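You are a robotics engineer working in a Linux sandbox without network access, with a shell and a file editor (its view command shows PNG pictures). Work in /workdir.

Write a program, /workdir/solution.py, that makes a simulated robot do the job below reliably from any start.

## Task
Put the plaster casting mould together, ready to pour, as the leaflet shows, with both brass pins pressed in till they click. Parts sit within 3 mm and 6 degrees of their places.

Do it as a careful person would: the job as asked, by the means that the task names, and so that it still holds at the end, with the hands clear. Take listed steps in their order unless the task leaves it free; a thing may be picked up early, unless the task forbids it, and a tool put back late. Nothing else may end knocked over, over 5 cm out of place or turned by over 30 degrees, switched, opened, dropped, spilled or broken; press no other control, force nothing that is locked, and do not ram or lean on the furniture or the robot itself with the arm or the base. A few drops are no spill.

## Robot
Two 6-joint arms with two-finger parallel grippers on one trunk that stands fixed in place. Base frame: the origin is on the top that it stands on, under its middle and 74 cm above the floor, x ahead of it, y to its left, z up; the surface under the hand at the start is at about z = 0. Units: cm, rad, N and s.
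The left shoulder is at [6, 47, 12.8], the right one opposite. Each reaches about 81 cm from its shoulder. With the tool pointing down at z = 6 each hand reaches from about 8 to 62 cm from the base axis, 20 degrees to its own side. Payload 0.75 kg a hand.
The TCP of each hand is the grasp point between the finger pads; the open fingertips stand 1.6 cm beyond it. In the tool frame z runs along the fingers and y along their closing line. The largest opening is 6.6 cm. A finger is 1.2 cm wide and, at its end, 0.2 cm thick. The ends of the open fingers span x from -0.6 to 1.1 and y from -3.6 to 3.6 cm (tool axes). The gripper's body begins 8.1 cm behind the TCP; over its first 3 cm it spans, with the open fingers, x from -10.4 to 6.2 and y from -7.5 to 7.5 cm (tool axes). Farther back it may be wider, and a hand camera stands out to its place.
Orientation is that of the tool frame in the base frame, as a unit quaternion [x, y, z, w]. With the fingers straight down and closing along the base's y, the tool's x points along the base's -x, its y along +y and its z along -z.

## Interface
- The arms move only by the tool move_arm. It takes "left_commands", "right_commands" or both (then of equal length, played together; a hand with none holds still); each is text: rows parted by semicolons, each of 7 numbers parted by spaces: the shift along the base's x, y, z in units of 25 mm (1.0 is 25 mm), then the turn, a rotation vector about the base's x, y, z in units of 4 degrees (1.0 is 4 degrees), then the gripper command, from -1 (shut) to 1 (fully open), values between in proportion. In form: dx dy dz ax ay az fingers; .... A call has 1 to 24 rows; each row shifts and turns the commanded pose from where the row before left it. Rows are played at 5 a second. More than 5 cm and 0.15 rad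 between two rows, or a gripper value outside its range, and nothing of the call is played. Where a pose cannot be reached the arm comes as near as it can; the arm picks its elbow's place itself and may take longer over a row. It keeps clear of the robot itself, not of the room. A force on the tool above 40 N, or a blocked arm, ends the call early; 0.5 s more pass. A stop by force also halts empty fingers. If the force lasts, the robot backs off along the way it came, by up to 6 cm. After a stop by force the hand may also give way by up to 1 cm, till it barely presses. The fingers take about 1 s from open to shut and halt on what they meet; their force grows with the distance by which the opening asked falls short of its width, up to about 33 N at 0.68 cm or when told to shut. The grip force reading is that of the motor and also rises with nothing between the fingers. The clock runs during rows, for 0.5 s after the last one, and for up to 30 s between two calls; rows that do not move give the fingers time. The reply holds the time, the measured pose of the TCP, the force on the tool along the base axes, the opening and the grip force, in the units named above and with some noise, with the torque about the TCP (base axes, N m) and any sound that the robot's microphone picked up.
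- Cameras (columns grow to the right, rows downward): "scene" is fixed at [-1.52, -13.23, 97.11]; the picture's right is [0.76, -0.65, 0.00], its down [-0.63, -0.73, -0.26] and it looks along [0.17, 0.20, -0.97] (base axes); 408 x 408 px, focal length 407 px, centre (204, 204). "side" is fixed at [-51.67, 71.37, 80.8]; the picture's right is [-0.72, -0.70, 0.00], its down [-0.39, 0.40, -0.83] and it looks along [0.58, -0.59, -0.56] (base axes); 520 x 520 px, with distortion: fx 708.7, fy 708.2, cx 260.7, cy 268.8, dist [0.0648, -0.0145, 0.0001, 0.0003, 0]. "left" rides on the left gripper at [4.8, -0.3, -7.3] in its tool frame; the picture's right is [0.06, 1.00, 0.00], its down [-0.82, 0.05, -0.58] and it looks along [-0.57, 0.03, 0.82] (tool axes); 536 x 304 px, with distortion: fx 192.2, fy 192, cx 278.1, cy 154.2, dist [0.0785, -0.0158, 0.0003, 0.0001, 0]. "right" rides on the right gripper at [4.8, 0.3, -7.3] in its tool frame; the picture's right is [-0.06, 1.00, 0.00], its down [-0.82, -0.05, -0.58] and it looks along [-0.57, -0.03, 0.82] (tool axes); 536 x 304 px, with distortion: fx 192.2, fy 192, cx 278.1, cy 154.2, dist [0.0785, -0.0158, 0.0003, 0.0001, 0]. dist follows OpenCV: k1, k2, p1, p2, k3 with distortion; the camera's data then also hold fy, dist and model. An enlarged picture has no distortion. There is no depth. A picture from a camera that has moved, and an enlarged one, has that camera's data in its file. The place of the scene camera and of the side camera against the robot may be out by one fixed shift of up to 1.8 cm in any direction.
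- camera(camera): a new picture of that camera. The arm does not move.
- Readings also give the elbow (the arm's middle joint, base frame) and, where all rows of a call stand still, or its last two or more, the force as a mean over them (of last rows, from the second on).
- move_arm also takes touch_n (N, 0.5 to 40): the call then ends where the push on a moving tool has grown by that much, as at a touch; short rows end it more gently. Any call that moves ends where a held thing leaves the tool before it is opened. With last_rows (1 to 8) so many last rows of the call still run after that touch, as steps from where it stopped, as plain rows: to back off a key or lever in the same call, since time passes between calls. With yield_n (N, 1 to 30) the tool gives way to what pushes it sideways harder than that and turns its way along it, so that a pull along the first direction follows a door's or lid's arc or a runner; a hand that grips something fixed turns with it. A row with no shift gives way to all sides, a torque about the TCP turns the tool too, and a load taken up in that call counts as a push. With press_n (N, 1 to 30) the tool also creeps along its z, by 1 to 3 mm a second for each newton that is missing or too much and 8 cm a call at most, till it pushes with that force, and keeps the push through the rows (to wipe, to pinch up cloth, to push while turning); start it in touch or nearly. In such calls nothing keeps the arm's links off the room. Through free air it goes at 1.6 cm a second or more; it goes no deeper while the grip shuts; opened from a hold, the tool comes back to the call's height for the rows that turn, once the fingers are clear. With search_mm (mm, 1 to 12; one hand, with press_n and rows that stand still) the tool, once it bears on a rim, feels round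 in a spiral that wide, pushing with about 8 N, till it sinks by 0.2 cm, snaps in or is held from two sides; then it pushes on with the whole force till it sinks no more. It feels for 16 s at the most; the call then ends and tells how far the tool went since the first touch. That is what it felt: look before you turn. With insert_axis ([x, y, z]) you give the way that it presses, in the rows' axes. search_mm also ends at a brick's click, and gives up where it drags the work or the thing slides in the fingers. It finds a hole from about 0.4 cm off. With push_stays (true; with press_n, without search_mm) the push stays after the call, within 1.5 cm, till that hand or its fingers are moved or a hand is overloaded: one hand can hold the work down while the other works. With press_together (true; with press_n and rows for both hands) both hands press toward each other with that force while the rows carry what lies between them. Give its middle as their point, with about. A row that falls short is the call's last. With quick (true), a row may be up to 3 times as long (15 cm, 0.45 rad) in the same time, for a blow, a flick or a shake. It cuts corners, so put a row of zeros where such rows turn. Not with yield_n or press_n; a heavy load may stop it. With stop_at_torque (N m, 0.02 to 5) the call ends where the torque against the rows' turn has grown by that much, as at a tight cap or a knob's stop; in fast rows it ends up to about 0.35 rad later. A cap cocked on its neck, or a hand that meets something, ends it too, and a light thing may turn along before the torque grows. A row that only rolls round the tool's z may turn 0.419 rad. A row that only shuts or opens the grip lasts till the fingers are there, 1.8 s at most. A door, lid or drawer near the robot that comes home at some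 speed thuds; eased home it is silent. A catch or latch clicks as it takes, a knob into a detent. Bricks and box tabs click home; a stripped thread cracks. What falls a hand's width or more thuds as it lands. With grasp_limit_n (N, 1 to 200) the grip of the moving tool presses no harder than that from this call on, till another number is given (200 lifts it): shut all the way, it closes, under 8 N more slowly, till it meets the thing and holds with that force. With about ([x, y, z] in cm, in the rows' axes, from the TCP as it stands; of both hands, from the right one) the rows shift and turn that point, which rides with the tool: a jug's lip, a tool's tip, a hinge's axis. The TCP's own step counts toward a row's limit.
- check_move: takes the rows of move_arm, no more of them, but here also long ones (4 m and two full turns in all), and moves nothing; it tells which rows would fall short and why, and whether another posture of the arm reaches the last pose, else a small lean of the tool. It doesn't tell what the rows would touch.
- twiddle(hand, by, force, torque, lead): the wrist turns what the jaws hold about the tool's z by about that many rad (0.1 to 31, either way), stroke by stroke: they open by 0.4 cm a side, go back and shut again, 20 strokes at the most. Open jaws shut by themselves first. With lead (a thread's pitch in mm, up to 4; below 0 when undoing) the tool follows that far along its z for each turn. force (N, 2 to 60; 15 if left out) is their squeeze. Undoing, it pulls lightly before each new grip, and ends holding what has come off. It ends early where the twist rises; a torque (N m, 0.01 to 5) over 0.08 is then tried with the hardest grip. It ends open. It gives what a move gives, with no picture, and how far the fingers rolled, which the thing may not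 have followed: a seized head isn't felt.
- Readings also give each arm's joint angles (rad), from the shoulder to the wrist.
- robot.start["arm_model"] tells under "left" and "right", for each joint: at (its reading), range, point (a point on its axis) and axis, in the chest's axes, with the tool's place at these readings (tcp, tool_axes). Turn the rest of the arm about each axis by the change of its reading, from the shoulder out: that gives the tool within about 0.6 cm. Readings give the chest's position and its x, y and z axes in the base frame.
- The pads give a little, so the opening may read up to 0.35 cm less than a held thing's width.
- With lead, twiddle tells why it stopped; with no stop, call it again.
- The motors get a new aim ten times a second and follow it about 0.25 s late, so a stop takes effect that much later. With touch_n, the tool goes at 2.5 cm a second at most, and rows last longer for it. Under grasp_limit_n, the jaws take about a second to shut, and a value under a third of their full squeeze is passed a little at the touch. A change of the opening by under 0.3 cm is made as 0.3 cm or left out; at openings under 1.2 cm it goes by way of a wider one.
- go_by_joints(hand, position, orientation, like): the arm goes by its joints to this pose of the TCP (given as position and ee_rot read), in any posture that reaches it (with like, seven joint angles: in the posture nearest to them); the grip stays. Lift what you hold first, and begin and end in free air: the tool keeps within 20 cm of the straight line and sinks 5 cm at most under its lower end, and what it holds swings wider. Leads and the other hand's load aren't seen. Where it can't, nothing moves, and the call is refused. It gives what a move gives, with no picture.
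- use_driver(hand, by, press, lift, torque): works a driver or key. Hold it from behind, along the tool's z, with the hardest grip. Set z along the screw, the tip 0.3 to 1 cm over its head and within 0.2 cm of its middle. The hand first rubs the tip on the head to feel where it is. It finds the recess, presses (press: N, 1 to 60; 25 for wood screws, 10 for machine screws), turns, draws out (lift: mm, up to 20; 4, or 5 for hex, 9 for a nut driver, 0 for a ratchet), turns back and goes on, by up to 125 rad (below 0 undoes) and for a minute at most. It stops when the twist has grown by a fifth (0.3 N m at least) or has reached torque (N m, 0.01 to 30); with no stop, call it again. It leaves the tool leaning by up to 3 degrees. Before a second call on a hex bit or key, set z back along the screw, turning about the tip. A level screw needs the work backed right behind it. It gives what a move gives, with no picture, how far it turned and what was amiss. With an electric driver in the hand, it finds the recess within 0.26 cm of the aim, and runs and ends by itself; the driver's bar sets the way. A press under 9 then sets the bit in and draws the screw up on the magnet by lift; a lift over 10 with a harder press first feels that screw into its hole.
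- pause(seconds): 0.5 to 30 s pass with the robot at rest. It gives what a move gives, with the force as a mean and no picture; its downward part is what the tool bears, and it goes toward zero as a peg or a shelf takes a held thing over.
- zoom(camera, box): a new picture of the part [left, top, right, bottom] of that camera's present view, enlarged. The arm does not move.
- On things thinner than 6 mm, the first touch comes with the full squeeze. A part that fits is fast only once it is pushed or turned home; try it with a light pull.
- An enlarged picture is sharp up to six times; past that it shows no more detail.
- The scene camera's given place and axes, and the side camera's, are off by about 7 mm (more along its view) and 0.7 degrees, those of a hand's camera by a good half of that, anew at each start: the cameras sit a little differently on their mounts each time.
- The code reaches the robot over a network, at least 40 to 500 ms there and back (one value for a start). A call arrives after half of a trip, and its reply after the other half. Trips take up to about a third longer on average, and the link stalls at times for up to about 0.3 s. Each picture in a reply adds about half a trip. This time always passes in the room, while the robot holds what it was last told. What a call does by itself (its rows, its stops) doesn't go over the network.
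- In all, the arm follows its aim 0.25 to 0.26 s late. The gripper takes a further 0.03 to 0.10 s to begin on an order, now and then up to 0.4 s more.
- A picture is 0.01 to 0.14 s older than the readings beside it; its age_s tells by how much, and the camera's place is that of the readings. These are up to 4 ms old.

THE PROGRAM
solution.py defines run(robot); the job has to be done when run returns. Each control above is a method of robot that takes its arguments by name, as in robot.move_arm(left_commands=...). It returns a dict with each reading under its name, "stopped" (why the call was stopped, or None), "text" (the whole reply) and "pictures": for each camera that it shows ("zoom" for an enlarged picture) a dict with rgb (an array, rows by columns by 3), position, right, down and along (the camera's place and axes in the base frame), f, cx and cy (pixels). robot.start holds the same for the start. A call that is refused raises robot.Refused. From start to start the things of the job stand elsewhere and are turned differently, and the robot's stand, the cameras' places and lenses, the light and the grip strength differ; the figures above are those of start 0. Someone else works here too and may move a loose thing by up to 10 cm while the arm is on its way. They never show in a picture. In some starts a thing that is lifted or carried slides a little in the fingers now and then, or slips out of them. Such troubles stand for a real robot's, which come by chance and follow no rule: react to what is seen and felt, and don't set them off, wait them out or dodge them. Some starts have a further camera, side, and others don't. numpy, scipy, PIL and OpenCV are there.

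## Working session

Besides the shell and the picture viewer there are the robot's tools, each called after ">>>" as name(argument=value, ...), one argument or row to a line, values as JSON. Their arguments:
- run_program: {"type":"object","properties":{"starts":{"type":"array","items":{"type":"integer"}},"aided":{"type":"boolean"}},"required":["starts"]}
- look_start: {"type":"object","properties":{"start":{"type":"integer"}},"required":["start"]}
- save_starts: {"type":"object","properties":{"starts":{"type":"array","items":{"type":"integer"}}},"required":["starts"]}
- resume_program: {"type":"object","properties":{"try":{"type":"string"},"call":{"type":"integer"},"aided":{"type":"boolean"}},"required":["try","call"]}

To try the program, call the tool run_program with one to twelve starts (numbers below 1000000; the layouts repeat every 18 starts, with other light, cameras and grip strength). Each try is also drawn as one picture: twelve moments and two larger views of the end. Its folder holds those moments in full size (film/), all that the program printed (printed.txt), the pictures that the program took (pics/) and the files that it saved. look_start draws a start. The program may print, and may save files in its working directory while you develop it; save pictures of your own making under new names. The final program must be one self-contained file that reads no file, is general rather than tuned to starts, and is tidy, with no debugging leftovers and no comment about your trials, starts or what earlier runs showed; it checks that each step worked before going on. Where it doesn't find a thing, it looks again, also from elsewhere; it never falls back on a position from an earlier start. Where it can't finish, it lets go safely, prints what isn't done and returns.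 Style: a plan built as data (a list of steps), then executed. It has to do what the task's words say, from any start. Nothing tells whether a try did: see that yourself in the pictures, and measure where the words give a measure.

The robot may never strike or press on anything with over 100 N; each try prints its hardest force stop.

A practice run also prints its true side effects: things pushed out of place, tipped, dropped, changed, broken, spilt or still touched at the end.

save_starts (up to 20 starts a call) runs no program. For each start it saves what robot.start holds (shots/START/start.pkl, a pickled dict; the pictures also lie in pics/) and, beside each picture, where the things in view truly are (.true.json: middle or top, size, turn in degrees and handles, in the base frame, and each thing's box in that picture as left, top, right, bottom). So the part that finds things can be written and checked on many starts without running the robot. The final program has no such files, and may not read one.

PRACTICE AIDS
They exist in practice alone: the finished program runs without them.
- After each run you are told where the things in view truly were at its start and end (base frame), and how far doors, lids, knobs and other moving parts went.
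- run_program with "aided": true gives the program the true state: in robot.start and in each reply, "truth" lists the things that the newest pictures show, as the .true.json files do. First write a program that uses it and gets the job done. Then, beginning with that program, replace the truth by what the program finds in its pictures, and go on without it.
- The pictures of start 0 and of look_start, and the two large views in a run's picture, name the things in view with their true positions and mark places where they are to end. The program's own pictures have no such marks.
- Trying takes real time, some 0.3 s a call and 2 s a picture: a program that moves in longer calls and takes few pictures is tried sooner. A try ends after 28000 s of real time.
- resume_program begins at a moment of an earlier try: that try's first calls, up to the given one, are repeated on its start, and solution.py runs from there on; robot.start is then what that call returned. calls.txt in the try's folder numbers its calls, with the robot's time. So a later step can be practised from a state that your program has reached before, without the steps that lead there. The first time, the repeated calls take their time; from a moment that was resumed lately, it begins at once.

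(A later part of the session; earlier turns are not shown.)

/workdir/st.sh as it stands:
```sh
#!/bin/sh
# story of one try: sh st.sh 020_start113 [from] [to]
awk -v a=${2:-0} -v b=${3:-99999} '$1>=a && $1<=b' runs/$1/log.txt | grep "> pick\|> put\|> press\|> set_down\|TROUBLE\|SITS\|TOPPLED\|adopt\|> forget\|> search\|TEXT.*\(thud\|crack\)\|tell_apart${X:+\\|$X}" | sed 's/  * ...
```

```bash
cd /workdir; cat src/40_arm.py src/60_planner.py
```

```text
# ------------------------------------------------------------------ what is known of where things are

class Trouble(Exception):
    """Something did not go as meant."""


class GiveUp(Exception):
    """Going on would do more harm than good."""


def carry_twist(pose):
    """The matrix that takes a twist in a frame's own axes to one about the origin."""
    rot = pose[:3, :3]
    return np.block([[rot, np.cross(pose[:3, 3], rot.T).T], [np.zeros((3, 3)), rot]])


class Belief:
    """One Kalman filter over the errors of all cameras, joints and things, six to a node."""

    def __init__(self):
        self.nodes, self.covariance = [], np.zeros((0, 0))

    def add(self, node, covariance):
        node.belief, node.slot, node.prior = self, slice(6 * len(self.nodes), 6 * len(self.nodes) + 6), covariance
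        self.nodes.append(node)
        self.covariance = np.pad(self.covariance, (0, 6))
        self.covariance[node.slot, node.slot] = covariance
        return node

    def slopes(self, node, about, seen_from=None):
        """How the errors twist a node about a point, relative to another node or to the room."""
        slopes = np.zeros((6, len(self.covariance)))
        for sign, link in ((1, node), (-1, seen_from)):
            while link is not None:
                slopes[:, link.slot] += sign * link.twists()
                link = link.parent
        return carry_twist(shift(-np.asarray(about))) @ slopes

    def doubt(self, slopes):
        return slopes @ self.covariance @ slopes.T

    def restate(self, node, slopes):
        """Let a node's errors be from now on these sums of the present ones."""
        change = np.eye(len(self.covariance))
        change[node.slot] = slopes
        self.covariance = change @ self.covariance @ change.T

    def absorb(self, slopes, before, mean, after):
        """Take in that a quantity, with covariance `before`, has turned out as `mean` with covariance `after`."""
        gain = self.covariance @ slopes.T @ np.linalg.inv(before)
        self.covariance -= gain @ (before - after) @ gain.T
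        self.covariance = (self.covariance + self.covariance.T) / 2
        for node in self.nodes:
            node.correct(gain[node.slot] @ mean)

    @contextmanager
    def on_trial(self):
        """Take back all that has been learnt meanwhile if trouble shows it to be unsound."""
        covariance, states = self.covariance.copy(), [(node, getattr(node, node.state)) for node in self.nodes]
        try:
            yield
        except Trouble:
            self.covariance = covariance
            for node, state in states:
                setattr(node, node.state, state)
            raise

    def measure(self, slopes, values, noise):
        noise = np.diag(np.broadcast_to(noise, len(values)) ** 2.0)
        self.absorb(slopes, self.doubt(slopes) + noise, values, np.zeros_like(noise))


class Node:
    """A frame whose pose is estimated, in the room or riding on a parent."""
    state = "local"

    def __init__(self, local, parent=None):
        self.local, self.parent = local, parent

    @property
    def pose(self):
        return self.local if self.parent is None else self.parent.pose @ self.local

    def twists(self):
        return carry_twist(self.pose)

    def correct(self, error):
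        self.local = self.local @ twisted(error, np.zeros(3))

    def loosen(self, covariance, at):
        """Allow that it has moved by a twist about the origin of frame `at`, in that frame's axes."""
        into = carry_twist(inverse(self.pose) @ at)
        self.belief.covariance[self.slot, self.slot] += into @ covariance @ into.T

    def ride_on(self, parent):
        pose = self.pose
        self.belief.restate(self, carry_twist(inverse(pose)) @ self.belief.slopes(self, np.zeros(3), parent))
        self.parent, self.local = parent, pose if parent is None else inverse(parent.pose) @ pose

    def fix(self, local):
        """Take the frame to be at a pose on its parent for certain."""
        self.belief.restate(self, np.zeros((6, len(self.belief.covariance))))
        self.local = local

    def displace(self, motion):
        """Move the frame by a known motion in its own axes."""
        self.belief.restate(self, carry_twist(inverse(motion)) @ np.eye(len(self.belief.covariance))[self.slot])
        self.local = self.local @ motion


# ------------------------------------------------------------------ the arms

JOINT_AXES = (2, 1, 1, 2, 1, 2)
JOINT_STEPS = np.array([(0, 0, 0), (0, 0, 0), (5.955, 0, 30), (0, 0, 20), (0, 0, 10), (0, 0, 20)])
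JOINT_RANGE = np.array([(-1.05, 1.32), (-1.2, 1.15), (0.5, 2.95), (-2.95, 2.95), (0.28, 2.12), (-2.97, 2.97)])
JOINT_ENDS = np.array([(-1.1, 1.36), (-1.25, 1.19), (0.34, 3.0), (-3.0, 3.0), (0.18, 2.16), (-3.01, 3.01)])
PARKED = np.array([-0.45, 0.0, 1.2, 0.0, 1.94, -0.45])
PLAY = np.array([5, 11, 7, 1.6, 1.6, 3]) * 1e-3
SAG = np.array([0, -15, -9, 0, 0, 0]) * 1e-3
LEAD_RANGE = np.array([(-30, -45, -70, -35, -35, -55), (30, 15, 20, 35, 35, 55)]) * 1e-3
STIFFNESS = np.array([70, 220, 200, 35, 70, 10]) * 100.0


class Arm:
    """An arm with soft joints. `q` is what its motors read, `aim` what they are told, `offsets` their errors.

    `leads` tells how far its aim must lead each joint before it moves, backward and forward.
    """
    state, parent = "offsets", None

    def __init__(self, robot, name):
        self.robot, self.name = robot, name
        side = 1 if name == "right" else -1
        self.signs = np.array([side, 1, 1, side, 1, side])
        self.shoulder = np.array([6, -47 * side, 12.8])
        self.offsets, self.leads, self.ways = np.zeros(6), SAG + np.outer((-1, 1), PLAY), np.zeros(6)
        self.jaws, self.held, self.grasp, self.clicks = 1.0, None, None, 0
        self.calibrated, self.astray = False, False
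        self.tried, self.barred, self.outlooks, self.tips = [], [], [], []
        self.read(robot.start)
        self.aim = self.q

    def frames(self, q):
        """The frame after each joint; the last one is the tool's."""
        angles = q * self.signs
        frames, pose = [], shift(self.shoulder)
        for k, axis in enumerate(JOINT_AXES):
            step = np.tile(shift(JOINT_STEPS[k]), angles.shape[:-1] + (1, 1))
            a, b = (axis + 1) % 3, (axis + 2) % 3
            step[..., a, a] = step[..., b, b] = np.cos(angles[..., k])
            step[..., b, a] = np.sin(angles[..., k])
            step[..., a, b] = -step[..., b, a]
            pose = pose @ step
            frames.append(pose)
        return frames

    def solve(self, poses):
        """The joint angles that put the tool at poses."""
        wrist = poses[..., :3, 3] - 20 * poses[..., :3, 2] - self.shoulder
        upper, crook = np.hypot(5.955, 30), np.arctan2(5.955, 30)
        bend = np.arccos(np.clip((np.sum(wrist ** 2, -1) - upper ** 2 - 900) / (60 * upper), -1, 1))
        lean = (np.arctan2(np.hypot(wrist[..., 0], wrist[..., 1]), wrist[..., 2])
                - np.arctan2(30 * np.sin(bend), upper + 30 * np.cos(bend)))
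        q = np.zeros(poses.shape[:-2] + (6,))
        q[..., 0] = np.arctan2(wrist[..., 1], wrist[..., 0]) * self.signs[0]
        q[..., 1], q[..., 2] = lean - crook, bend + crook
        rot = inverse(self.frames(q)[2]) @ poses
        q[..., 3] = np.arctan2(rot[..., 1, 2], rot[..., 0, 2]) * self.signs[3]
        q[..., 4] = np.arccos(np.clip(rot[..., 2, 2], -1, 1))
        q[..., 5] = np.arctan2(rot[..., 2, 1], -rot[..., 2, 0]) * self.signs[5]
        return q

    def readings_at(self, poses):
        return self.solve(poses) - self.offsets

    def pose_at(self, q):
        return self.frames(q + self.offsets)[5]

    @property
    def pose(self):
        return self.pose_at(self.q)

    def twists(self):
        frames = self.frames(self.q + self.offsets)
        return np.array([carry_twist(f)[:, 3 + axis] for f, axis in zip(frames, JOINT_AXES)]).T * self.signs

    def correct(self, error):
        self.offsets = self.offsets + error

    def loosen(self, angles):
        self.belief.covariance[self.slot, self.slot] += np.diag(np.broadcast_to(angles, 6) ** 2)

    def fingers(self, shapes):
        return [(shape, self.pose @ shift(0, side * self.width / 2, 0)) for shape, side in zip(shapes, SIDES)]

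    def read(self, reply):
        pose = self.frames(np.delete(reply[f"{self.name}_joint angles"], 2))[5]
        pose[:3, 3] = reply[f"{self.name}_position"]
        self.q, self.width = self.solve(pose), reply[f"{self.name}_gripper_width"]
        self.force = np.array(reply.get(f"{self.name}_mean force", reply[f"{self.name}_ft_force"]))
        self.clicks += any(sound in reply["text"] for sound in ("click", "snap"))

    def send(self, aims, rest=2):
        """Play a row for each of the joint aims, then some that stand still."""
        aims = np.array([self.aim, *aims])
        legs = [np.linspace(a, b, 2 + int(size / 1.35))[1:] for a, b, size in zip(aims, aims[1:], self.row_sizes(aims))]
        aims = np.vstack([aims[:1], *legs, np.tile(aims[-1], (rest, 1))])
        self.loosen(np.sqrt(np.abs(np.diff(aims, axis=0)).sum()) * np.array([4, 4, 4, 8, 8, 8]) * 1e-4)
        while len(aims) > 1:
            poses = self.frames(aims[:25])[5]
            rows = np.c_[np.diff(poses[:, :3, 3], axis=0) / 2.5, rotvec_of(poses[1:] @ inverse(poses[:-1])) / (4 * DEG)]
            text = ";".join(" ".join(f"{value:.5f}" for value in (*row, self.jaws)) for row in rows)
            reply = self.robot.move_arm(**{f"{self.name}_commands": text})
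            self.read(reply)
            self.aim, aims = aims[len(rows)], aims[24:]
            fell_short = "out of reach" in reply["text"] or np.abs(self.aim - self.q).max() > 0.25
            if reply["stopped"] or fell_short:
                self.aim, self.astray = self.q, True
                self.barred += [self.q] * (not reply["stopped"])
                raise Trouble(f"the {self.name} arm was stopped: {reply['stopped'] or 'it fell short'}")

    def row_sizes(self, q):
        """How many rows at full pace it takes from each posture to the next."""
        poses = self.frames(q)[5]
        cosines = (np.sum(poses[1:, :3, :3] * poses[:-1, :3, :3], axis=(1, 2)) - 1) / 2
        return np.max([np.linalg.norm(np.diff(poses[:, :3, 3], axis=0), axis=1) / 3.2,
                       np.arccos(np.clip(cosines, -1, 1)) / 0.1, np.abs(np.diff(q, axis=0)).max(1) / 0.12], axis=0)

    def paced(self, corners, pace):
        """Joint angles, one set a row, along straight legs between corners, starting and ending gently."""
        fine = np.vstack([np.linspace(a, b, 20) for a, b in zip(corners[:-1], corners[1:])])
        covered = np.r_[0, np.cumsum(self.row_sizes(fine))] / pace
        rows = np.arange(int(covered[-1]) + 1 + 2 * (covered[-1] > 1))
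        shares = np.cumsum(np.minimum(np.minimum(rows + 1, len(rows) - rows), 3))
        return np.array([np.interp(shares / shares[-1] * covered[-1], covered, joint) for joint in fine.T]).T

    def follow(self, corners, pace=1.0):
        """Pass through joint readings in free air, and learn from the end how far the aims must lead."""
        start, anchor, ways, aims = self.q, self.q, np.zeros(6), []
        for q in self.paced([start, *corners], pace):
            going = np.abs(q - anchor) > 0.0007
            ways, anchor = np.where(going, np.sign(q - anchor), ways), np.where(going, q, anchor)
            aims.append(q + self.lead(ways))
        self.send(aims)
        error, went = self.aim - self.q - self.lead(ways), self.q - start
        if np.abs(went).max() > 0.15:
            self.leads += error * (ways != 0)
        else:
            self.leads += [ways < 0, ways > 0] * np.where(went * ways > 0.001, 0.6, 1.0) * error
        play = np.clip((self.leads[1] - self.leads[0]) / 2, 0.3 * PLAY, 2 * PLAY)
        self.leads = np.clip(self.leads.mean(0), *LEAD_RANGE) + np.outer((-1, 1), play)
        self.ways = np.where(ways != 0, ways, self.ways)

    def lead(self, ways):
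        """By how much the aims must lead the joints to move them in these directions, or to leave them at rest."""
        return np.select([ways < 0, ways > 0], self.leads, np.clip(self.aim - self.q, *self.leads))

    def glide(self, pose, pace=0.5):
        """Move the tool along a straight line."""
        start = self.pose
        shares = np.linspace(0, 1, 2 + int(gap(start, pose)[0]))[1:]
        corners = self.readings_at(np.array([blend(start, pose, share) for share in shares]))
        if np.abs(np.diff([self.q, *corners], axis=0)).max() > 0.5 or posture_room(corners, JOINT_ENDS).min() < 0:
            self.barred.append(self.q)
            raise Trouble(f"the {self.name} arm cannot go straight there")
        self.follow(corners, pace)

    def slopes_at(self, point):
        """How each joint shifts and turns a point that rides on the tool."""
        return carry_twist(shift(-moved(self.pose, point))) @ self.twists()

    def settle(self, pose, within, point=TIP):
        """Bring the tool to a pose, trimming with as few joints as will do, since each that moves may overshoot."""
        leads, distances = self.leads.copy(), []
        if gap(pose, self.pose)[0] > 0.3 or gap(pose, self.pose)[1] > 0.03:
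            self.glide(pose)
        weights = 1 / np.array([within, within, 1.5 * within, *[0.008 + within / 15] * 3])
        for _ in range(8):
            miss = weights * np.r_[moved(pose, point) - moved(self.pose, point), rotvec_of(pose @ inverse(self.pose))]
            if miss @ miss < 1.5:
                return
            distances.append(np.linalg.norm(miss[:3] / weights[:3]))
            if len(distances) > 4 and min(distances[-4:]) > max(0.4, 2 * within):
                self.leads = leads
                self.ease()
                raise Trouble(f"something is in the way of the {self.name} hand")
            slopes, used = weights[:, None] * self.slopes_at(point), grid(*[(0, 1)] * 6)[1:]
            steps = np.linalg.pinv(slopes * used[:, None]) @ miss
            risks = used * np.where(steps * self.ways > 0, 0.0006, 0.0016) * np.linalg.norm(slopes, axis=0)
            misses = np.sum((steps @ slopes.T - miss) ** 2 + risks ** 2, axis=1)
            if misses.min() > 0.9 * miss @ miss:
                return
            self.follow([self.q + steps[misses.argmin()]])

    def push(self, way, depth, limit, point=TIP, bearing=0.0):
        """Go along a direction by `depth`, or till a click, or till a force of `limit` gets the tool no farther.

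        It bears down meanwhile with a force of `bearing`, tells how far it went, and leaves the arm at ease.
        """
        start, first, gone, force, clicks = self.pose, self.q, 0.0, 0.0, self.clicks
        ways = self.readings_at(shift(min(depth, 1.0) * way) @ start) - first
        lead, slopes = self.lead(ways * (np.abs(ways) > 0.001)), self.slopes_at(point)[:3]
        notch = np.clip(0.25 / np.linalg.norm(slopes @ (way @ slopes / STIFFNESS)), limit / 11, 3.0)
        while gone < depth - 0.07 and force <= limit and self.clicks == clicks and np.linalg.norm(self.force) < 34:
< truncated lines 307-366 >
...ace and where the parts that bear it would have it."""
    step: Step
    foot: Thing
    bearers: list

    @property
    def pose(self):
        spot = self.step.place[:3, 3]
        slips = [moved(thing.local @ inverse(thing.goal.step.place), spot) - spot for thing in self.bearers]
        return self.foot.pose @ shift(np.mean(slips or [0 * spot], axis=0) * (0.5, 0.5, 0)) @ self.step.place


def raised(pose, height):
    return shift(0, 0, height) @ pose


def backed(pose, distance):
    return pose @ shift(0, 0, -distance)


def variants(kind):
    """The motions that leave a part looking the same."""
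    spins = SPIN * np.arange(round(ALL_ROUND / SPIN) if kind.is_round else 1)
    return np.array([twin @ turn(Z * spin) for twin in kind.twins for spin in spins])


def crowding(room, wanted):
    return np.where(room > -0.15, np.maximum(1 - room / wanted, 0) ** 2, np.inf)


class Space:
    """The room that an arm has among the things as they lie. A cost is infinite where a move cannot be made.

    `slack` lets the joints pass their working ranges by a little, for a part that is in the hand already.
    """

    def __init__(self, arm, terrain, slack=0.0):
        self.arm, self.terrain, self.slack = arm, terrain, slack

    def rooms(self, q, openings):
        """The least room round the fingers, and round the rest of the arm, in each posture."""
        frames = self.arm.frames(q + self.arm.offsets)
        finger = FINGER_POINTS + np.multiply.outer(openings / 2, Y)[..., None, :]
        fingers = moved(frames[5], np.concatenate([finger, finger * (1, -1, 1)], -2))
        body = [(self.terrain.room(moved(frames[k], balls[:, :3])) - balls[:, 3]).min(-1)
                for k, balls in ARM_BALLS.items()]
        return self.terrain.room(fingers + TIP_LEEWAY).min(-1), np.min(body, axis=0)

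    def rate(self, stages):
        """The cost of passing through stages, each a stack of tool poses with the openings of the fingers."""
        cost = np.where(stages[0][0][..., 2, 2] < 0.2, 0.0, np.inf)
        postures = np.zeros((len(stages), *cost.shape, 6))
        for q, (poses, _) in zip(postures, stages):
            live = np.isfinite(cost)
            q[live] = self.arm.readings_at(poses[live])
            sound = (posture_room(q) > -self.slack) & (np.abs(q - postures[0]).max(-1) < 1)
            cost[~sound] = np.inf
        for q, (_, openings) in zip(postures, stages):
            live = np.isfinite(cost)
            fingers, body = self.rooms(q[live], np.broadcast_to(openings, cost.shape)[live])
            cost[live] = np.maximum(cost[live], 5 * crowding(fingers, 0.55) + 6 * crowding(body, 1.8))
        refused = sum(12 * np.exp(-np.sum((postures - q) ** 2, axis=-1) / 0.25 ** 2) for q in self.arm.barred)
        return cost + np.max(strain(postures) + refused, axis=0)

    def rate_handling(self, tools, widths, openings, rise=LIFT):
        """The cost of coming along the fingers to tool poses, shutting and rising; or of the reverse."""
        return self.rate([(backed(tools, back), openings) for back in (0, 1.5, 3, STAND_OFF)]
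                         + [(raised(tools, up), widths) for up in (rise / 2, rise)])

    def rate_grasps(self, kind, grasps, poses, rise=LIFT):
        """The cost of handling a part at poses, for each of its variants and each grasp; more if tried before."""
        tools = (poses[..., None, :, :] @ variants(kind))[..., None, :, :] @ np.array([g.pose for g in grasps])
        widths, openings = np.array([(g.width, g.opening) for g in grasps]).T
        repeats = sum(2.5 * np.exp(-np.sum((tools - tried)[..., :3, :] ** 2 * (3, 3, 3, 0.2), axis=(-1, -2)))
                      for tried in self.arm.tried)
        return self.rate_handling(tools, widths, openings, rise) + 0.4 * np.maximum(-tools[..., 2, 0], 0) + repeats

    def rate_stops(self, kind, stops):
        """The same for the best variant at each of many stops."""
        batches = [stops[k:k + 16] for k in range(0, len(stops), 16)]
        return np.vstack([self.rate_grasps(kind, kind.grasps, batch).min(1) for batch in batches])

    def rate_goal(self, kind, grasps, goal):
        """The same at a goal, for each height from which the part is let go."""
        return np.array([self.rate_grasps(kind, grasps, raised(goal.pose, drop), goal.step.rise - drop) + 0.8 * drop
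                         for drop in goal.step.drops])

    def viewpoints(self, point, distance):
        """Tool poses from which the hand's camera has a point before it, with their costs."""
        ahead = moved(self.arm.camera.local, distance * unit((0, -0.3, 1)))
        angles = grid(np.arange(0, 360, 20), np.arange(-40, 61, 20))
        poses = np.array([shift(point) @ turn(Z * heading) @ turn(Y * lean) @ DOWN @ shift(-ahead)
                          for heading, lean in angles * DEG])
        stages = [(raised(poses, up), opening) for up in (0, -2.5) for opening in (WIDEST, WIDEST / 3)]
        return poses, self.rate(stages) + 2.0 * (angles[:, 1] < -30)

    def least_room(self, q):
        arm = self.arm
        fingers, body = self.rooms(q, np.array(arm.width))
        if arm.held is None:
            return np.minimum(fingers, body)
        skin = arm.held.kind.shape.points
        load = moved(arm.pose_at(q), moved(arm.held.local, skin[::1 + len(skin) // 80]))
        return np.min([fingers, body, self.terrain.room(load).min(-1)], axis=0)

    def route(self, goal):
        """Joint readings to pass through on a clear way to a posture, with as wide a berth as can be had."""
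        arm, dice, ends = self.arm, np.random.default_rng(0), np.array([self.arm.q, goal])
        poses, rooms = arm.pose_at(ends), self.least_room(ends)
        if rooms[1] < -0.4:
            raise Trouble(f"the {arm.name} hand has no room where it is to go")
        higher = arm.readings_at(np.vstack([raised(poses, up) for up in (3, 7, 13)]))
        anchors = np.vstack([ends, higher[posture_room(higher) > 0]])
        a, b = dice.choice(anchors, (2, 240))
        strays = dice.normal((0, -0.7, -0.4, 0, 0, 0), (1, 1, 1, 0.5, 1, 0.5), a.shape) * dice.uniform(0, 0.5, (240, 1))
        stations = np.clip(a + (b - a) * np.clip(dice.uniform(-0.4, 1.4, a.shape), 0, 1) + strays, *JOINT_RANGE.T)

        def is_clear(q):
            away = np.linalg.norm(arm.pose_at(q)[:, None, :3, 3] - poses[:, :3, 3], axis=2)
            wanted = np.min(np.minimum(rooms, 0.7 * rooms) - 0.1 + 0.07 * berth * away, axis=1)
            return self.least_room(q) >= np.minimum(wanted, berth)

        for berth in (2.4, 1.4, 0.7):
            inner = np.vstack([anchors[2:], stations])
            path = shortest_path(np.vstack([ends, inner[is_clear(inner)]]), is_clear)
            if path is not None:
                return path
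        raise Trouble(f"the {arm.name} arm has no clear way")


def shortest_path(stations, is_clear):
    """The stations to pass from the first to the second, trying straight legs between them as they are needed."""
    lengths = np.linalg.norm((stations[:, None] - stations) * (1, 1, 1, 0.4, 0.5, 0.2), axis=2)
    lengths, tried = lengths + LEG_COST, set()
    for _ in range(1200):
        distances, toward = dijkstra(lengths, indices=1, return_predecessors=True)
        if np.isinf(distances[0]):
            break
        path = [0]
        while path[-1] != 1:
            path.append(toward[path[-1]])
        for i, j in set(zip(path[:-1], path[1:])) - tried:
            tried.add((i, j))
            a, b = stations[[i, j]]
            if not is_clear(np.linspace(a, b, 2 + int(30 * np.abs(b - a).max()))).all():
                lengths[i, j] = lengths[j, i] = np.inf
        if np.isfinite(lengths[path[:-1], path[1:]]).all():
            return stations[path[1:]]
    return None


def strain(q):
    """The cost of postures near the ends of the joints' ranges, stretched far, or with a straight wrist."""
    return (2.5 * crowding(posture_room(q), 0.06) + 1.5 * np.maximum(1 - (q[..., 2] - 0.5) / 0.5, 0) ** 2
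            + 1.5 * np.maximum(1 - (q[..., 4] - 0.28) / 0.4, 0) ** 2)


def best_index(costs):
    return np.unravel_index(np.argmin(costs), costs.shape)


@dataclass
class Transfer:
    """One carry of a part: by which arm and grasp, on which variant of it, and to which stops if not to its place."""
    cost: float
    thing: Thing
    arm: Arm
    variant: np.ndarray
    grasp: Grasp
    stops: np.ndarray = ()


def resting_places(world, thing, dense=False, ignoring=(), rests=None):
    """Poses on free parts of the board, some way apart, where a part can be set down between two carries."""
    kind, poses, (spacing, step) = thing.kind, [], (4.0, 20 * DEG) if dense else (9.0, 30 * DEG)
    free = np.abs(world.obstacles([thing, *ignoring]) - BOARD_TOP) < 0.4
    room = CELL * cv2.distanceTransform(free.astype(np.uint8), cv2.DIST_L2, 3)
    spots = moved(world.board.pose, grid(np.arange(-33, 34), np.arange(-12, 13), [BOARD_TOP]))
    for lying in resting_poses(kind, rests or kind.rests[:kind.steady], step):
        rooms = room[map_cells(spots[:, None] + moved(lying, np.vstack([kind.shape.corners, kind.shape.inner])))].min(1)
        while rooms.max() > (0.7 if kind is HALF else 2.0):
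            spot = spots[rooms.argmax()]
            poses.append(shift(spot) @ lying)
            rooms[np.linalg.norm(spots - spot, axis=1) < spacing] = 0
    return np.reshape(poses, (-1, 4, 4))


def plan_transfer(world, thing, goal, stops=(), ignoring=()):
    """The best next carry of a part: straight to its goal or by way of some stops; with no goal, just to a stop."""
    kind, terrain = thing.kind, Terrain(world.obstacles([thing, *ignoring]))
    spaces, flaws = [Space(arm, terrain) for arm in world.arms], np.array([g.cost for g in kind.grasps])
    take = np.array([space.rate_grasps(kind, kind.grasps, thing.pose) for space in spaces]) + flaws
    give = np.full_like(take[:, 0], np.inf)
    if goal:
        give = np.array([space.rate_goal(kind, kind.grasps, goal).min(axis=(0, 1)) for space in spaces])
    onward = give
    if len(stops) and np.isfinite(take).any():
        there = np.array([space.rate_stops(kind, stops) for space in spaces])
        for _ in range(2):
            beyond = (there + flaws + onward[:, None]).min(axis=(0, 2))[:, None] if goal else 0.0
            via = there + RELAY_COST + beyond
            onward = np.minimum(give, via.min(1))
    total = take + onward[:, None]
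    hand, variant, grasp = best_index(total)
    transfer = Transfer(total.min(), thing, world.arms[hand], variants(kind)[variant], kind.grasps[grasp])
    if onward[hand, grasp] < give[hand, grasp]:
        costs = via[hand, :, grasp]
        transfer.stops = stops[np.argsort(costs)[:np.sum(costs < costs.min() + 1.0)]]
    return transfer


def cheapest(transfers):
    return min(transfers, key=lambda transfer: transfer.cost)


def plan_delivery(world, things, goal, ignoring=()):
    """The best next carry of any of some parts toward a goal, with ever more stops to choose from till it is good."""
    best = cheapest(plan_transfer(world, thing, goal, (), ignoring) for thing in things)
    for dense, good in ((False, 1.3 * RELAY_COST), (True, 3 * RELAY_COST)):
        if best.cost > good:
            best = cheapest(plan_transfer(world, thing, goal, resting_places(world, thing, dense, ignoring), ignoring)
                            for thing in things)
    return best


def plan_move(world, things, goal):
    """The best next carry for a goal: that of one of the parts meant for it, or of another that is in their way."""
    best = plan_delivery(world, things, goal)
    others = world.loose_parts()
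    ideal = best if best.cost < 2.5 * RELAY_COST else plan_delivery(world, things, goal, others)
    if ideal.cost >= best.cost - RELAY_COST:
        return best
    sites = np.array([moved(pose, ideal.thing.kind.shape.centre)
                      for pose in (ideal.thing.pose, goal.pose, *ideal.stops[:1])])
    for other in others:
        distance = np.linalg.norm(sites - other.middle, axis=1).min()
        if other is not ideal.thing and distance < 16:
            stops = resting_places(world, other)
            away = np.linalg.norm(moved(stops, other.kind.shape.centre[None]) - sites, axis=2).min(1)
            clearing = plan_transfer(world, other, None, stops[away > 26])
            if clearing.cost > 2 * RELAY_COST:
                clearing = plan_transfer(world, other, None, stops[away > 18])
            clearing.cost += (min(plan_delivery(world, [ideal.thing], goal, [other]).cost, 100 + distance)
                              + RELAY_COST * other.shunts)
            best = cheapest([best, clearing])
    return best


def fingertips_down(heading, roll, pitch):
    """A pose of the shut fingers in which their lowest spot is at the origin."""
    tool = turn(Z * heading) @ turn((roll, pitch, 0)) @ DOWN
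    return tool @ shift(X * np.clip(4 * tool[2, 0], -0.4, 0.4) - TIP)


TOUCHES = np.array([fingertips_down(*angles) for angles in
                    grid(np.arange(0, 360, 15), np.arange(-15, 16, 5), np.arange(-35, 36, 5)) * DEG])


def plan_touch(world, thing, spots):
    """The best way for shut fingertips to pass through spots on and over a thing: its cost, the arm and the touch."""
    terrain, stages = Terrain(world.obstacles([thing])), [(shift(spot) @ TOUCHES, 0.0) for spot in spots]
    costs = np.array([Space(arm, terrain).rate(stages) + 25 * (1 + TOUCHES[:, 2, 2])
                      + 0.15 * np.linalg.norm(arm.readings_at(stages[0][0]) - arm.q, axis=1) for arm in world.arms])
    hand, touch = best_index(costs)
    return costs.min(), world.arms[hand], TOUCHES[touch]


def plan_drag(world, thing):
    """The best way to draw a low part to where it is easier to take: the arm, the touch and the shift; or None."""
    kind, heights = thing.kind, world.obstacles([thing])
    spaces, options = [Space(arm, Terrain(heights)) for arm in world.arms], []

    def hardship(way):
        return min(space.rate_grasps(kind, kind.grasps, shift(way) @ thing.pose).min() for space in spaces)

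    rolls = kind.is_round and abs(thing.pose[2, 2]) < 0.5
    headings = np.outer(SIDES, unit(thing.pose[:3, 2] * (1, 1, 0))) if rolls else ring(1, 0, sides=8)
    for way in (distance * heading for distance in (2, 4, 7, 10) for heading in headings):
        track = moved(thing.pose, kind.shape.inner) + np.linspace(0, way, 12)[:, None]
        if np.mean(heights[map_cells(track)] > track[..., 2]) < 0.05 and hardship(way) < hardship(0 * way) - 2:
            cost, arm, touch = plan_touch(world, thing, thing.top + np.array([0 * Z, 3.5 * Z, way, way + 2 * Z]))
            options.append((cost + hardship(way) + 0.4 * np.linalg.norm(way), (arm, touch, way)))
    cost, drag = min(options, key=lambda option: option[0], default=(np.inf, None))
    return drag if np.isfinite(cost) and thing.top[2] - thing.bottom < 3.5 else None
```

```bash
cd /workdir; cat t46.py; ls runs/026_start241 | head -50; ls runs/026_start241/world*; X="> press" sh st.sh 026_start241 540 680
```

```text
from dev import *
import sim,types,time
things,cloth,start=sim.load(sys.argv[1]); d=pickle.load(open(sys.argv[1],'rb'))
job=Job(types.SimpleNamespace(start=start,Refused=Exception),PLAN); w=job.world; w.heaps=lambda:cloth
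for k,p in things: w.things.append(w.belief.add(Thing(sim.KINDS[k],p),spread(.1,.01)))
for a,(q,o,*_) in zip(w.arms,d['arms']): a.calibrated=True; a.q=q; a.offsets=o
t=w.all_of(sim.KINDS[sys.argv[2]])[int(sys.argv[3])]; t0=time.time(); r=plan_drag(w,t); print(t.middle,t.top,time.time()-t0)
if r: print(r[0].name,r[1],r[2])
calls.txt
film
film.png
log.txt
o0001_fingers.jpg
o0002_fingers.jpg
o0003_foot.jpg
o0004_board.jpg
o0005_funnel.jpg
o0006_half.jpg
o0007_half.jpg
o0008_collar.jpg
o0009_clamp.jpg
o0010_clamp.jpg
o0011_pin.jpg
o0012_pin.jpg
o0013_fingers.jpg
o0014_foot.jpg
o0015_fingers.jpg
o0016_foot.jpg
o0017_funnel.jpg
o0018_half.jpg
o0019_clamp.jpg
o0020_pin.jpg
o0021_pin.jpg
o0022_fingers.jpg
o0023_foot.jpg
o0024_funnel.jpg
o0025_collar.jpg
o0026_pin.jpg
o0027_pin.jpg
o0028_fingers.jpg
o0029_foot.jpg
o0030_collar.jpg
o0031_pin.jpg
o0032_pin.jpg
o0033_fingers.jpg
o0034_foot.jpg
o0035_fingers.jpg
o0036_foot.jpg
o0037_funnel.jpg
o0038_collar.jpg
o0039_clamp.jpg
o0040_pin.jpg
o0041_pin.jpg
o0042_fingers.jpg
o0043_foot.jpg
o0044_half.jpg
o0045_collar.jpg
o0046_pin.jpg
runs/026_start241/world0038.pkl
runs/026_start241/world0563.pkl
runs/026_start241/world0573.pkl
runs/026_start241/world0582.pkl
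runs/026_start241/world0592.pkl
runs/026_start241/world0889.pkl
553 SITS second clamp [-1.1 1.9 0.6] 1.1deg TRUE [-0. 3. 1.] t0
553 > press clamp@[60.2 -7. 7.8]
563 TROUBLE something is in the way of the right hand
573 > press clamp@[60.2 -7. 7.8]
582 TROUBLE something is in the way of the right hand
592 > press clamp@[60.2 -7. 7.8]
631 SITS second clamp [2.3 2.9 1. ] 0.3deg TRUE [3. 2. 1.] t0
631 (collar@[52.4 7.1 2.8] cost 3.2 left lean 53 w5.4 )
653 > put left G([55.28 -6.84 13.54])
```

```bash
cd /workdir; sed -n 296,336p src/40_arm.py; sed -n 1,50p src/60_planner.py; cat sim.py | head -40
```

```text
    def push(self, way, depth, limit, point=TIP, bearing=0.0):
        """Go along a direction by `depth`, or till a click, or till a force of `limit` gets the tool no farther.

        It bears down meanwhile with a force of `bearing`, tells how far it went, and leaves the arm at ease.
        """
        start, first, gone, force, clicks = self.pose, self.q, 0.0, 0.0, self.clicks
        ways = self.readings_at(shift(min(depth, 1.0) * way) @ start) - first
        lead, slopes = self.lead(ways * (np.abs(ways) > 0.001)), self.slopes_at(point)[:3]
        notch = np.clip(0.25 / np.linalg.norm(slopes @ (way @ slopes / STIFFNESS)), limit / 11, 3.0)
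        while gone < depth - 0.07 and force <= limit and self.clicks == clicks and np.linalg.norm(self.force) < 34:
            ahead = self.readings_at(shift(min(gone + 0.22, depth) * way) @ start)
            self.send([ahead + lead + (force * way - bearing * Z) @ slopes / STIFFNESS])
            before, gone = gone, way @ (moved(self.pose, point) - moved(start, point))
            force = max(force + notch * (gone - before < 0.06) - notch * (gone - before > 0.3), 0.0)
        if force or bearing:
            self.ease()
        return gone

    def ease(self):
        self.send(self.paced([self.aim, self.q + self.leads.mean(0)], 0.5))

    def set_jaws(self, opening):
        jaws = 2 * min(opening, WIDEST) / WIDEST - 1
        if abs(jaws - self.jaws) > 0.01:
            self.jaws = jaws
            self.send([], rest=4)

    def take_over(self, rise):
        """Rise by the joints, so that their aims are known from here on."""
        aim = np.clip(self.readings_at(shift(0, 0, rise) @ self.pose), *JOINT_RANGE.T)
        pose = self.frames(aim)[5]
        self.read(self.robot.go_by_joints(hand=self.name, position=pose[:3, 3].tolist(),
                                          orientation=Rotation.from_matrix(pose[:3, :3]).as_quat().tolist(),
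                                          like=np.insert(aim, 2, 0).tolist()))
        self.aim, self.astray, self.leads = aim, False, SAG + np.outer((-1, 1), PLAY)


def posture_room(q, ranges=JOINT_RANGE):
    """How far each posture is from the nearest end of a joint's range: by default, of the range that is planned in."""
    return np.minimum(q - ranges[:, 0], ranges[:, 1] - q).min(-1)


# ------------------------------------------------------------------ choosing how to move

STAND_OFF, LIFT = 5.0, 4.0
RELAY_COST, LEG_COST = 5.0, 0.8
DOWN = turn(Y * np.pi)
ARM_BALLS = {1: np.array([(0, 0, 18, 3.6), (0, 0, 24, 3.6), (0, 0, 30, 3.6), (6, 0, 30, 3.8)]),
             2: np.array([(0, 0, z, 3.4) for z in (6, 12, 18, 24, 30)]), 5: PALM_BALLS}


@dataclass(eq=False)
class Step:
    """One part to fit, with its pose on the foot."""
    name: str
    kind: Kind
    place: np.ndarray
    entry: float                # how far above its place it meets what takes it
    rise: float                 # the height above its place at which it arrives
    drops: tuple = (0.0,)       # the heights above its place from which it may be let go
    aside: tuple = (0, 0, 0)    # the side from which it comes in, to keep clear of its neighbours
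    rests_on: Kind = FOOT
    press: float = 0.0          # the force with which it may be pressed home
    clicks: bool = False
    slides: bool = False        # whether it can be drawn into place where it sits


@dataclass
class Goal:
    """Where a step's part is to go: halfway between its place and where the parts that bear it would have it."""
    step: Step
    foot: Thing
    bearers: list

    @property
    def pose(self):
        spot = self.step.place[:3, 3]
        slips = [moved(thing.local @ inverse(thing.goal.step.place), spot) - spot for thing in self.bearers]
        return self.foot.pose @ shift(np.mean(slips or [0 * spot], axis=0) * (0.5, 0.5, 0)) @ self.step.place


def raised(pose, height):
    return shift(0, 0, height) @ pose


def backed(pose, distance):
    return pose @ shift(0, 0, -distance)


def variants(kind):
"""Offline planner simulation: perfect sight and execution, with some noise.  python3 sim.py [seed=N] [v] layouts..."""
from dev import *
import dev,time,types
KINDS={k.name:k for k in WANTED}
VERB='v' in sys.argv; SEED=int(([a[5:] for a in sys.argv if a.startswith('seed=')] or [0])[0])
class Refused(Exception): pass
def load(n):
    if str(n).endswith('.pkl'):
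        d=pickle.load(open(n,'rb')); start=pickle.load(open('w/world25.pkl','rb'))[2]
        return [(k,p) for k,p,g,h in d['things']],d['cloth'].astype(np.float32),start
    return pickle.load(open(f'w/world{n}.pkl','rb'))
def why(sp,tool,g,rise):
    P=np.array([backed(tool,b) for b in (0,1.5,3,5)]+[raised(tool,u) for u in (rise/2,rise)]); q=sp.arm.readings_at(P)
    f,b=sp.rooms(q,np.array([g.opening]*4+[g.width]*2)); r=np.minimum(q-JOINT_RANGE[:,0],JOINT_RANGE[:,1]-q).min(0)
    return f"(tilt{np.degrees(np.arccos(-tool[2,2])):.0f} f{f.min():.2f}@{f.argmin()} b{b.min():.1f} q{r.argmin()+1}:{r.min():.2f} s{strain(q).max():.1f})"
def simulate(n,seed):
    things,cloth,start=load(n); rng=np.random.default_rng([seed,n if isinstance(n,int) else 0]); robot=types.SimpleNamespace(start=start,Refused=Refused)
    job=Job(robot,PLAN); w=job.world; w.heaps=lambda:cloth; OUT=[]
    jit=shift(rng.normal(0,1.0,3)*(1,1,0)) if seed else np.eye(4)
    for k,p in things: w.things.append(w.belief.add(Thing(KINDS[k],jit@p),spread(.1,.01)))
    w.arms[0].calibrated=True
    if 'scatter' in sys.argv:
        parts=[t for t in w.things if t.kind in PARTS]; w.things=[t for t in w.things if t.kind not in PARTS]
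        for kind in (HALF,HALF,FUNNEL,COLLAR,CLAMP,CLAMP,PIN,PIN):
            rests={HALF:kind.rests[:1],COLLAR:kind.rests[:1],FUNNEL:kind.rests[:2],CLAMP:kind.rests[:3],PIN:kind.rests[:1]}[kind]
            H=w.obstacles(); lying=list(resting_poses(kind,[rests[rng.integers(len(rests))]],5*DEG))
            while True:
                p=shift(moved(w.board.pose,rng.uniform((-38,-16,0),(38,18,0))))@lying[rng.integers(len(lying))]; p[2,3]-=moved(p,kind.shape.corners)[:,2].min()
                pts=moved(p,np.vstack([kind.shape.corners,kind.shape.points,kind.shape.inner])); h=H[map_cells(np.vstack([pts+d for d in (.3*X,-.3*X,.3*Y,-.3*Y)]))]
                if np.ptp(h)<.1 and h.max()<1.4: break
            w.things.append(w.belief.add(Thing(kind,raised(p,h.max())),spread(.1,.01)))
    if len(w.all_of(PIN))<2 and str(n)=='24': w.things.append(w.belief.add(Thing(PIN,shift(35.4,-14,.6)@turn(Z*rng.uniform(0,3))@turn(Y*np.pi/2)@shift(0,0,-2)),spread(.1,.01)))
    for a in w.arms:
        a.camera.local=frame(np.c_[unit((0,1,0)),unit((-.82,0,-.575)),unit((-.575,0,.82))],(4.8,0,-7.3)); a.calibrated=True; a.q=a.aim=PARKED
        if seed: a.offsets=rng.normal(0,1,6)*np.array([.008,.008,.008,.03,.03,.03])
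    def follow(self,corners,pace=1): self.q=self.aim=np.array(corners[-1])
    def push(self,way,depth,limit,point=TIP,bearing=0):
        if limit>10 and not self.held: depth-=.7
        if self.held and way[2]==-1:
            low=moved(self.held.pose,self.held.kind.shape.corners)[:,2].min()
```

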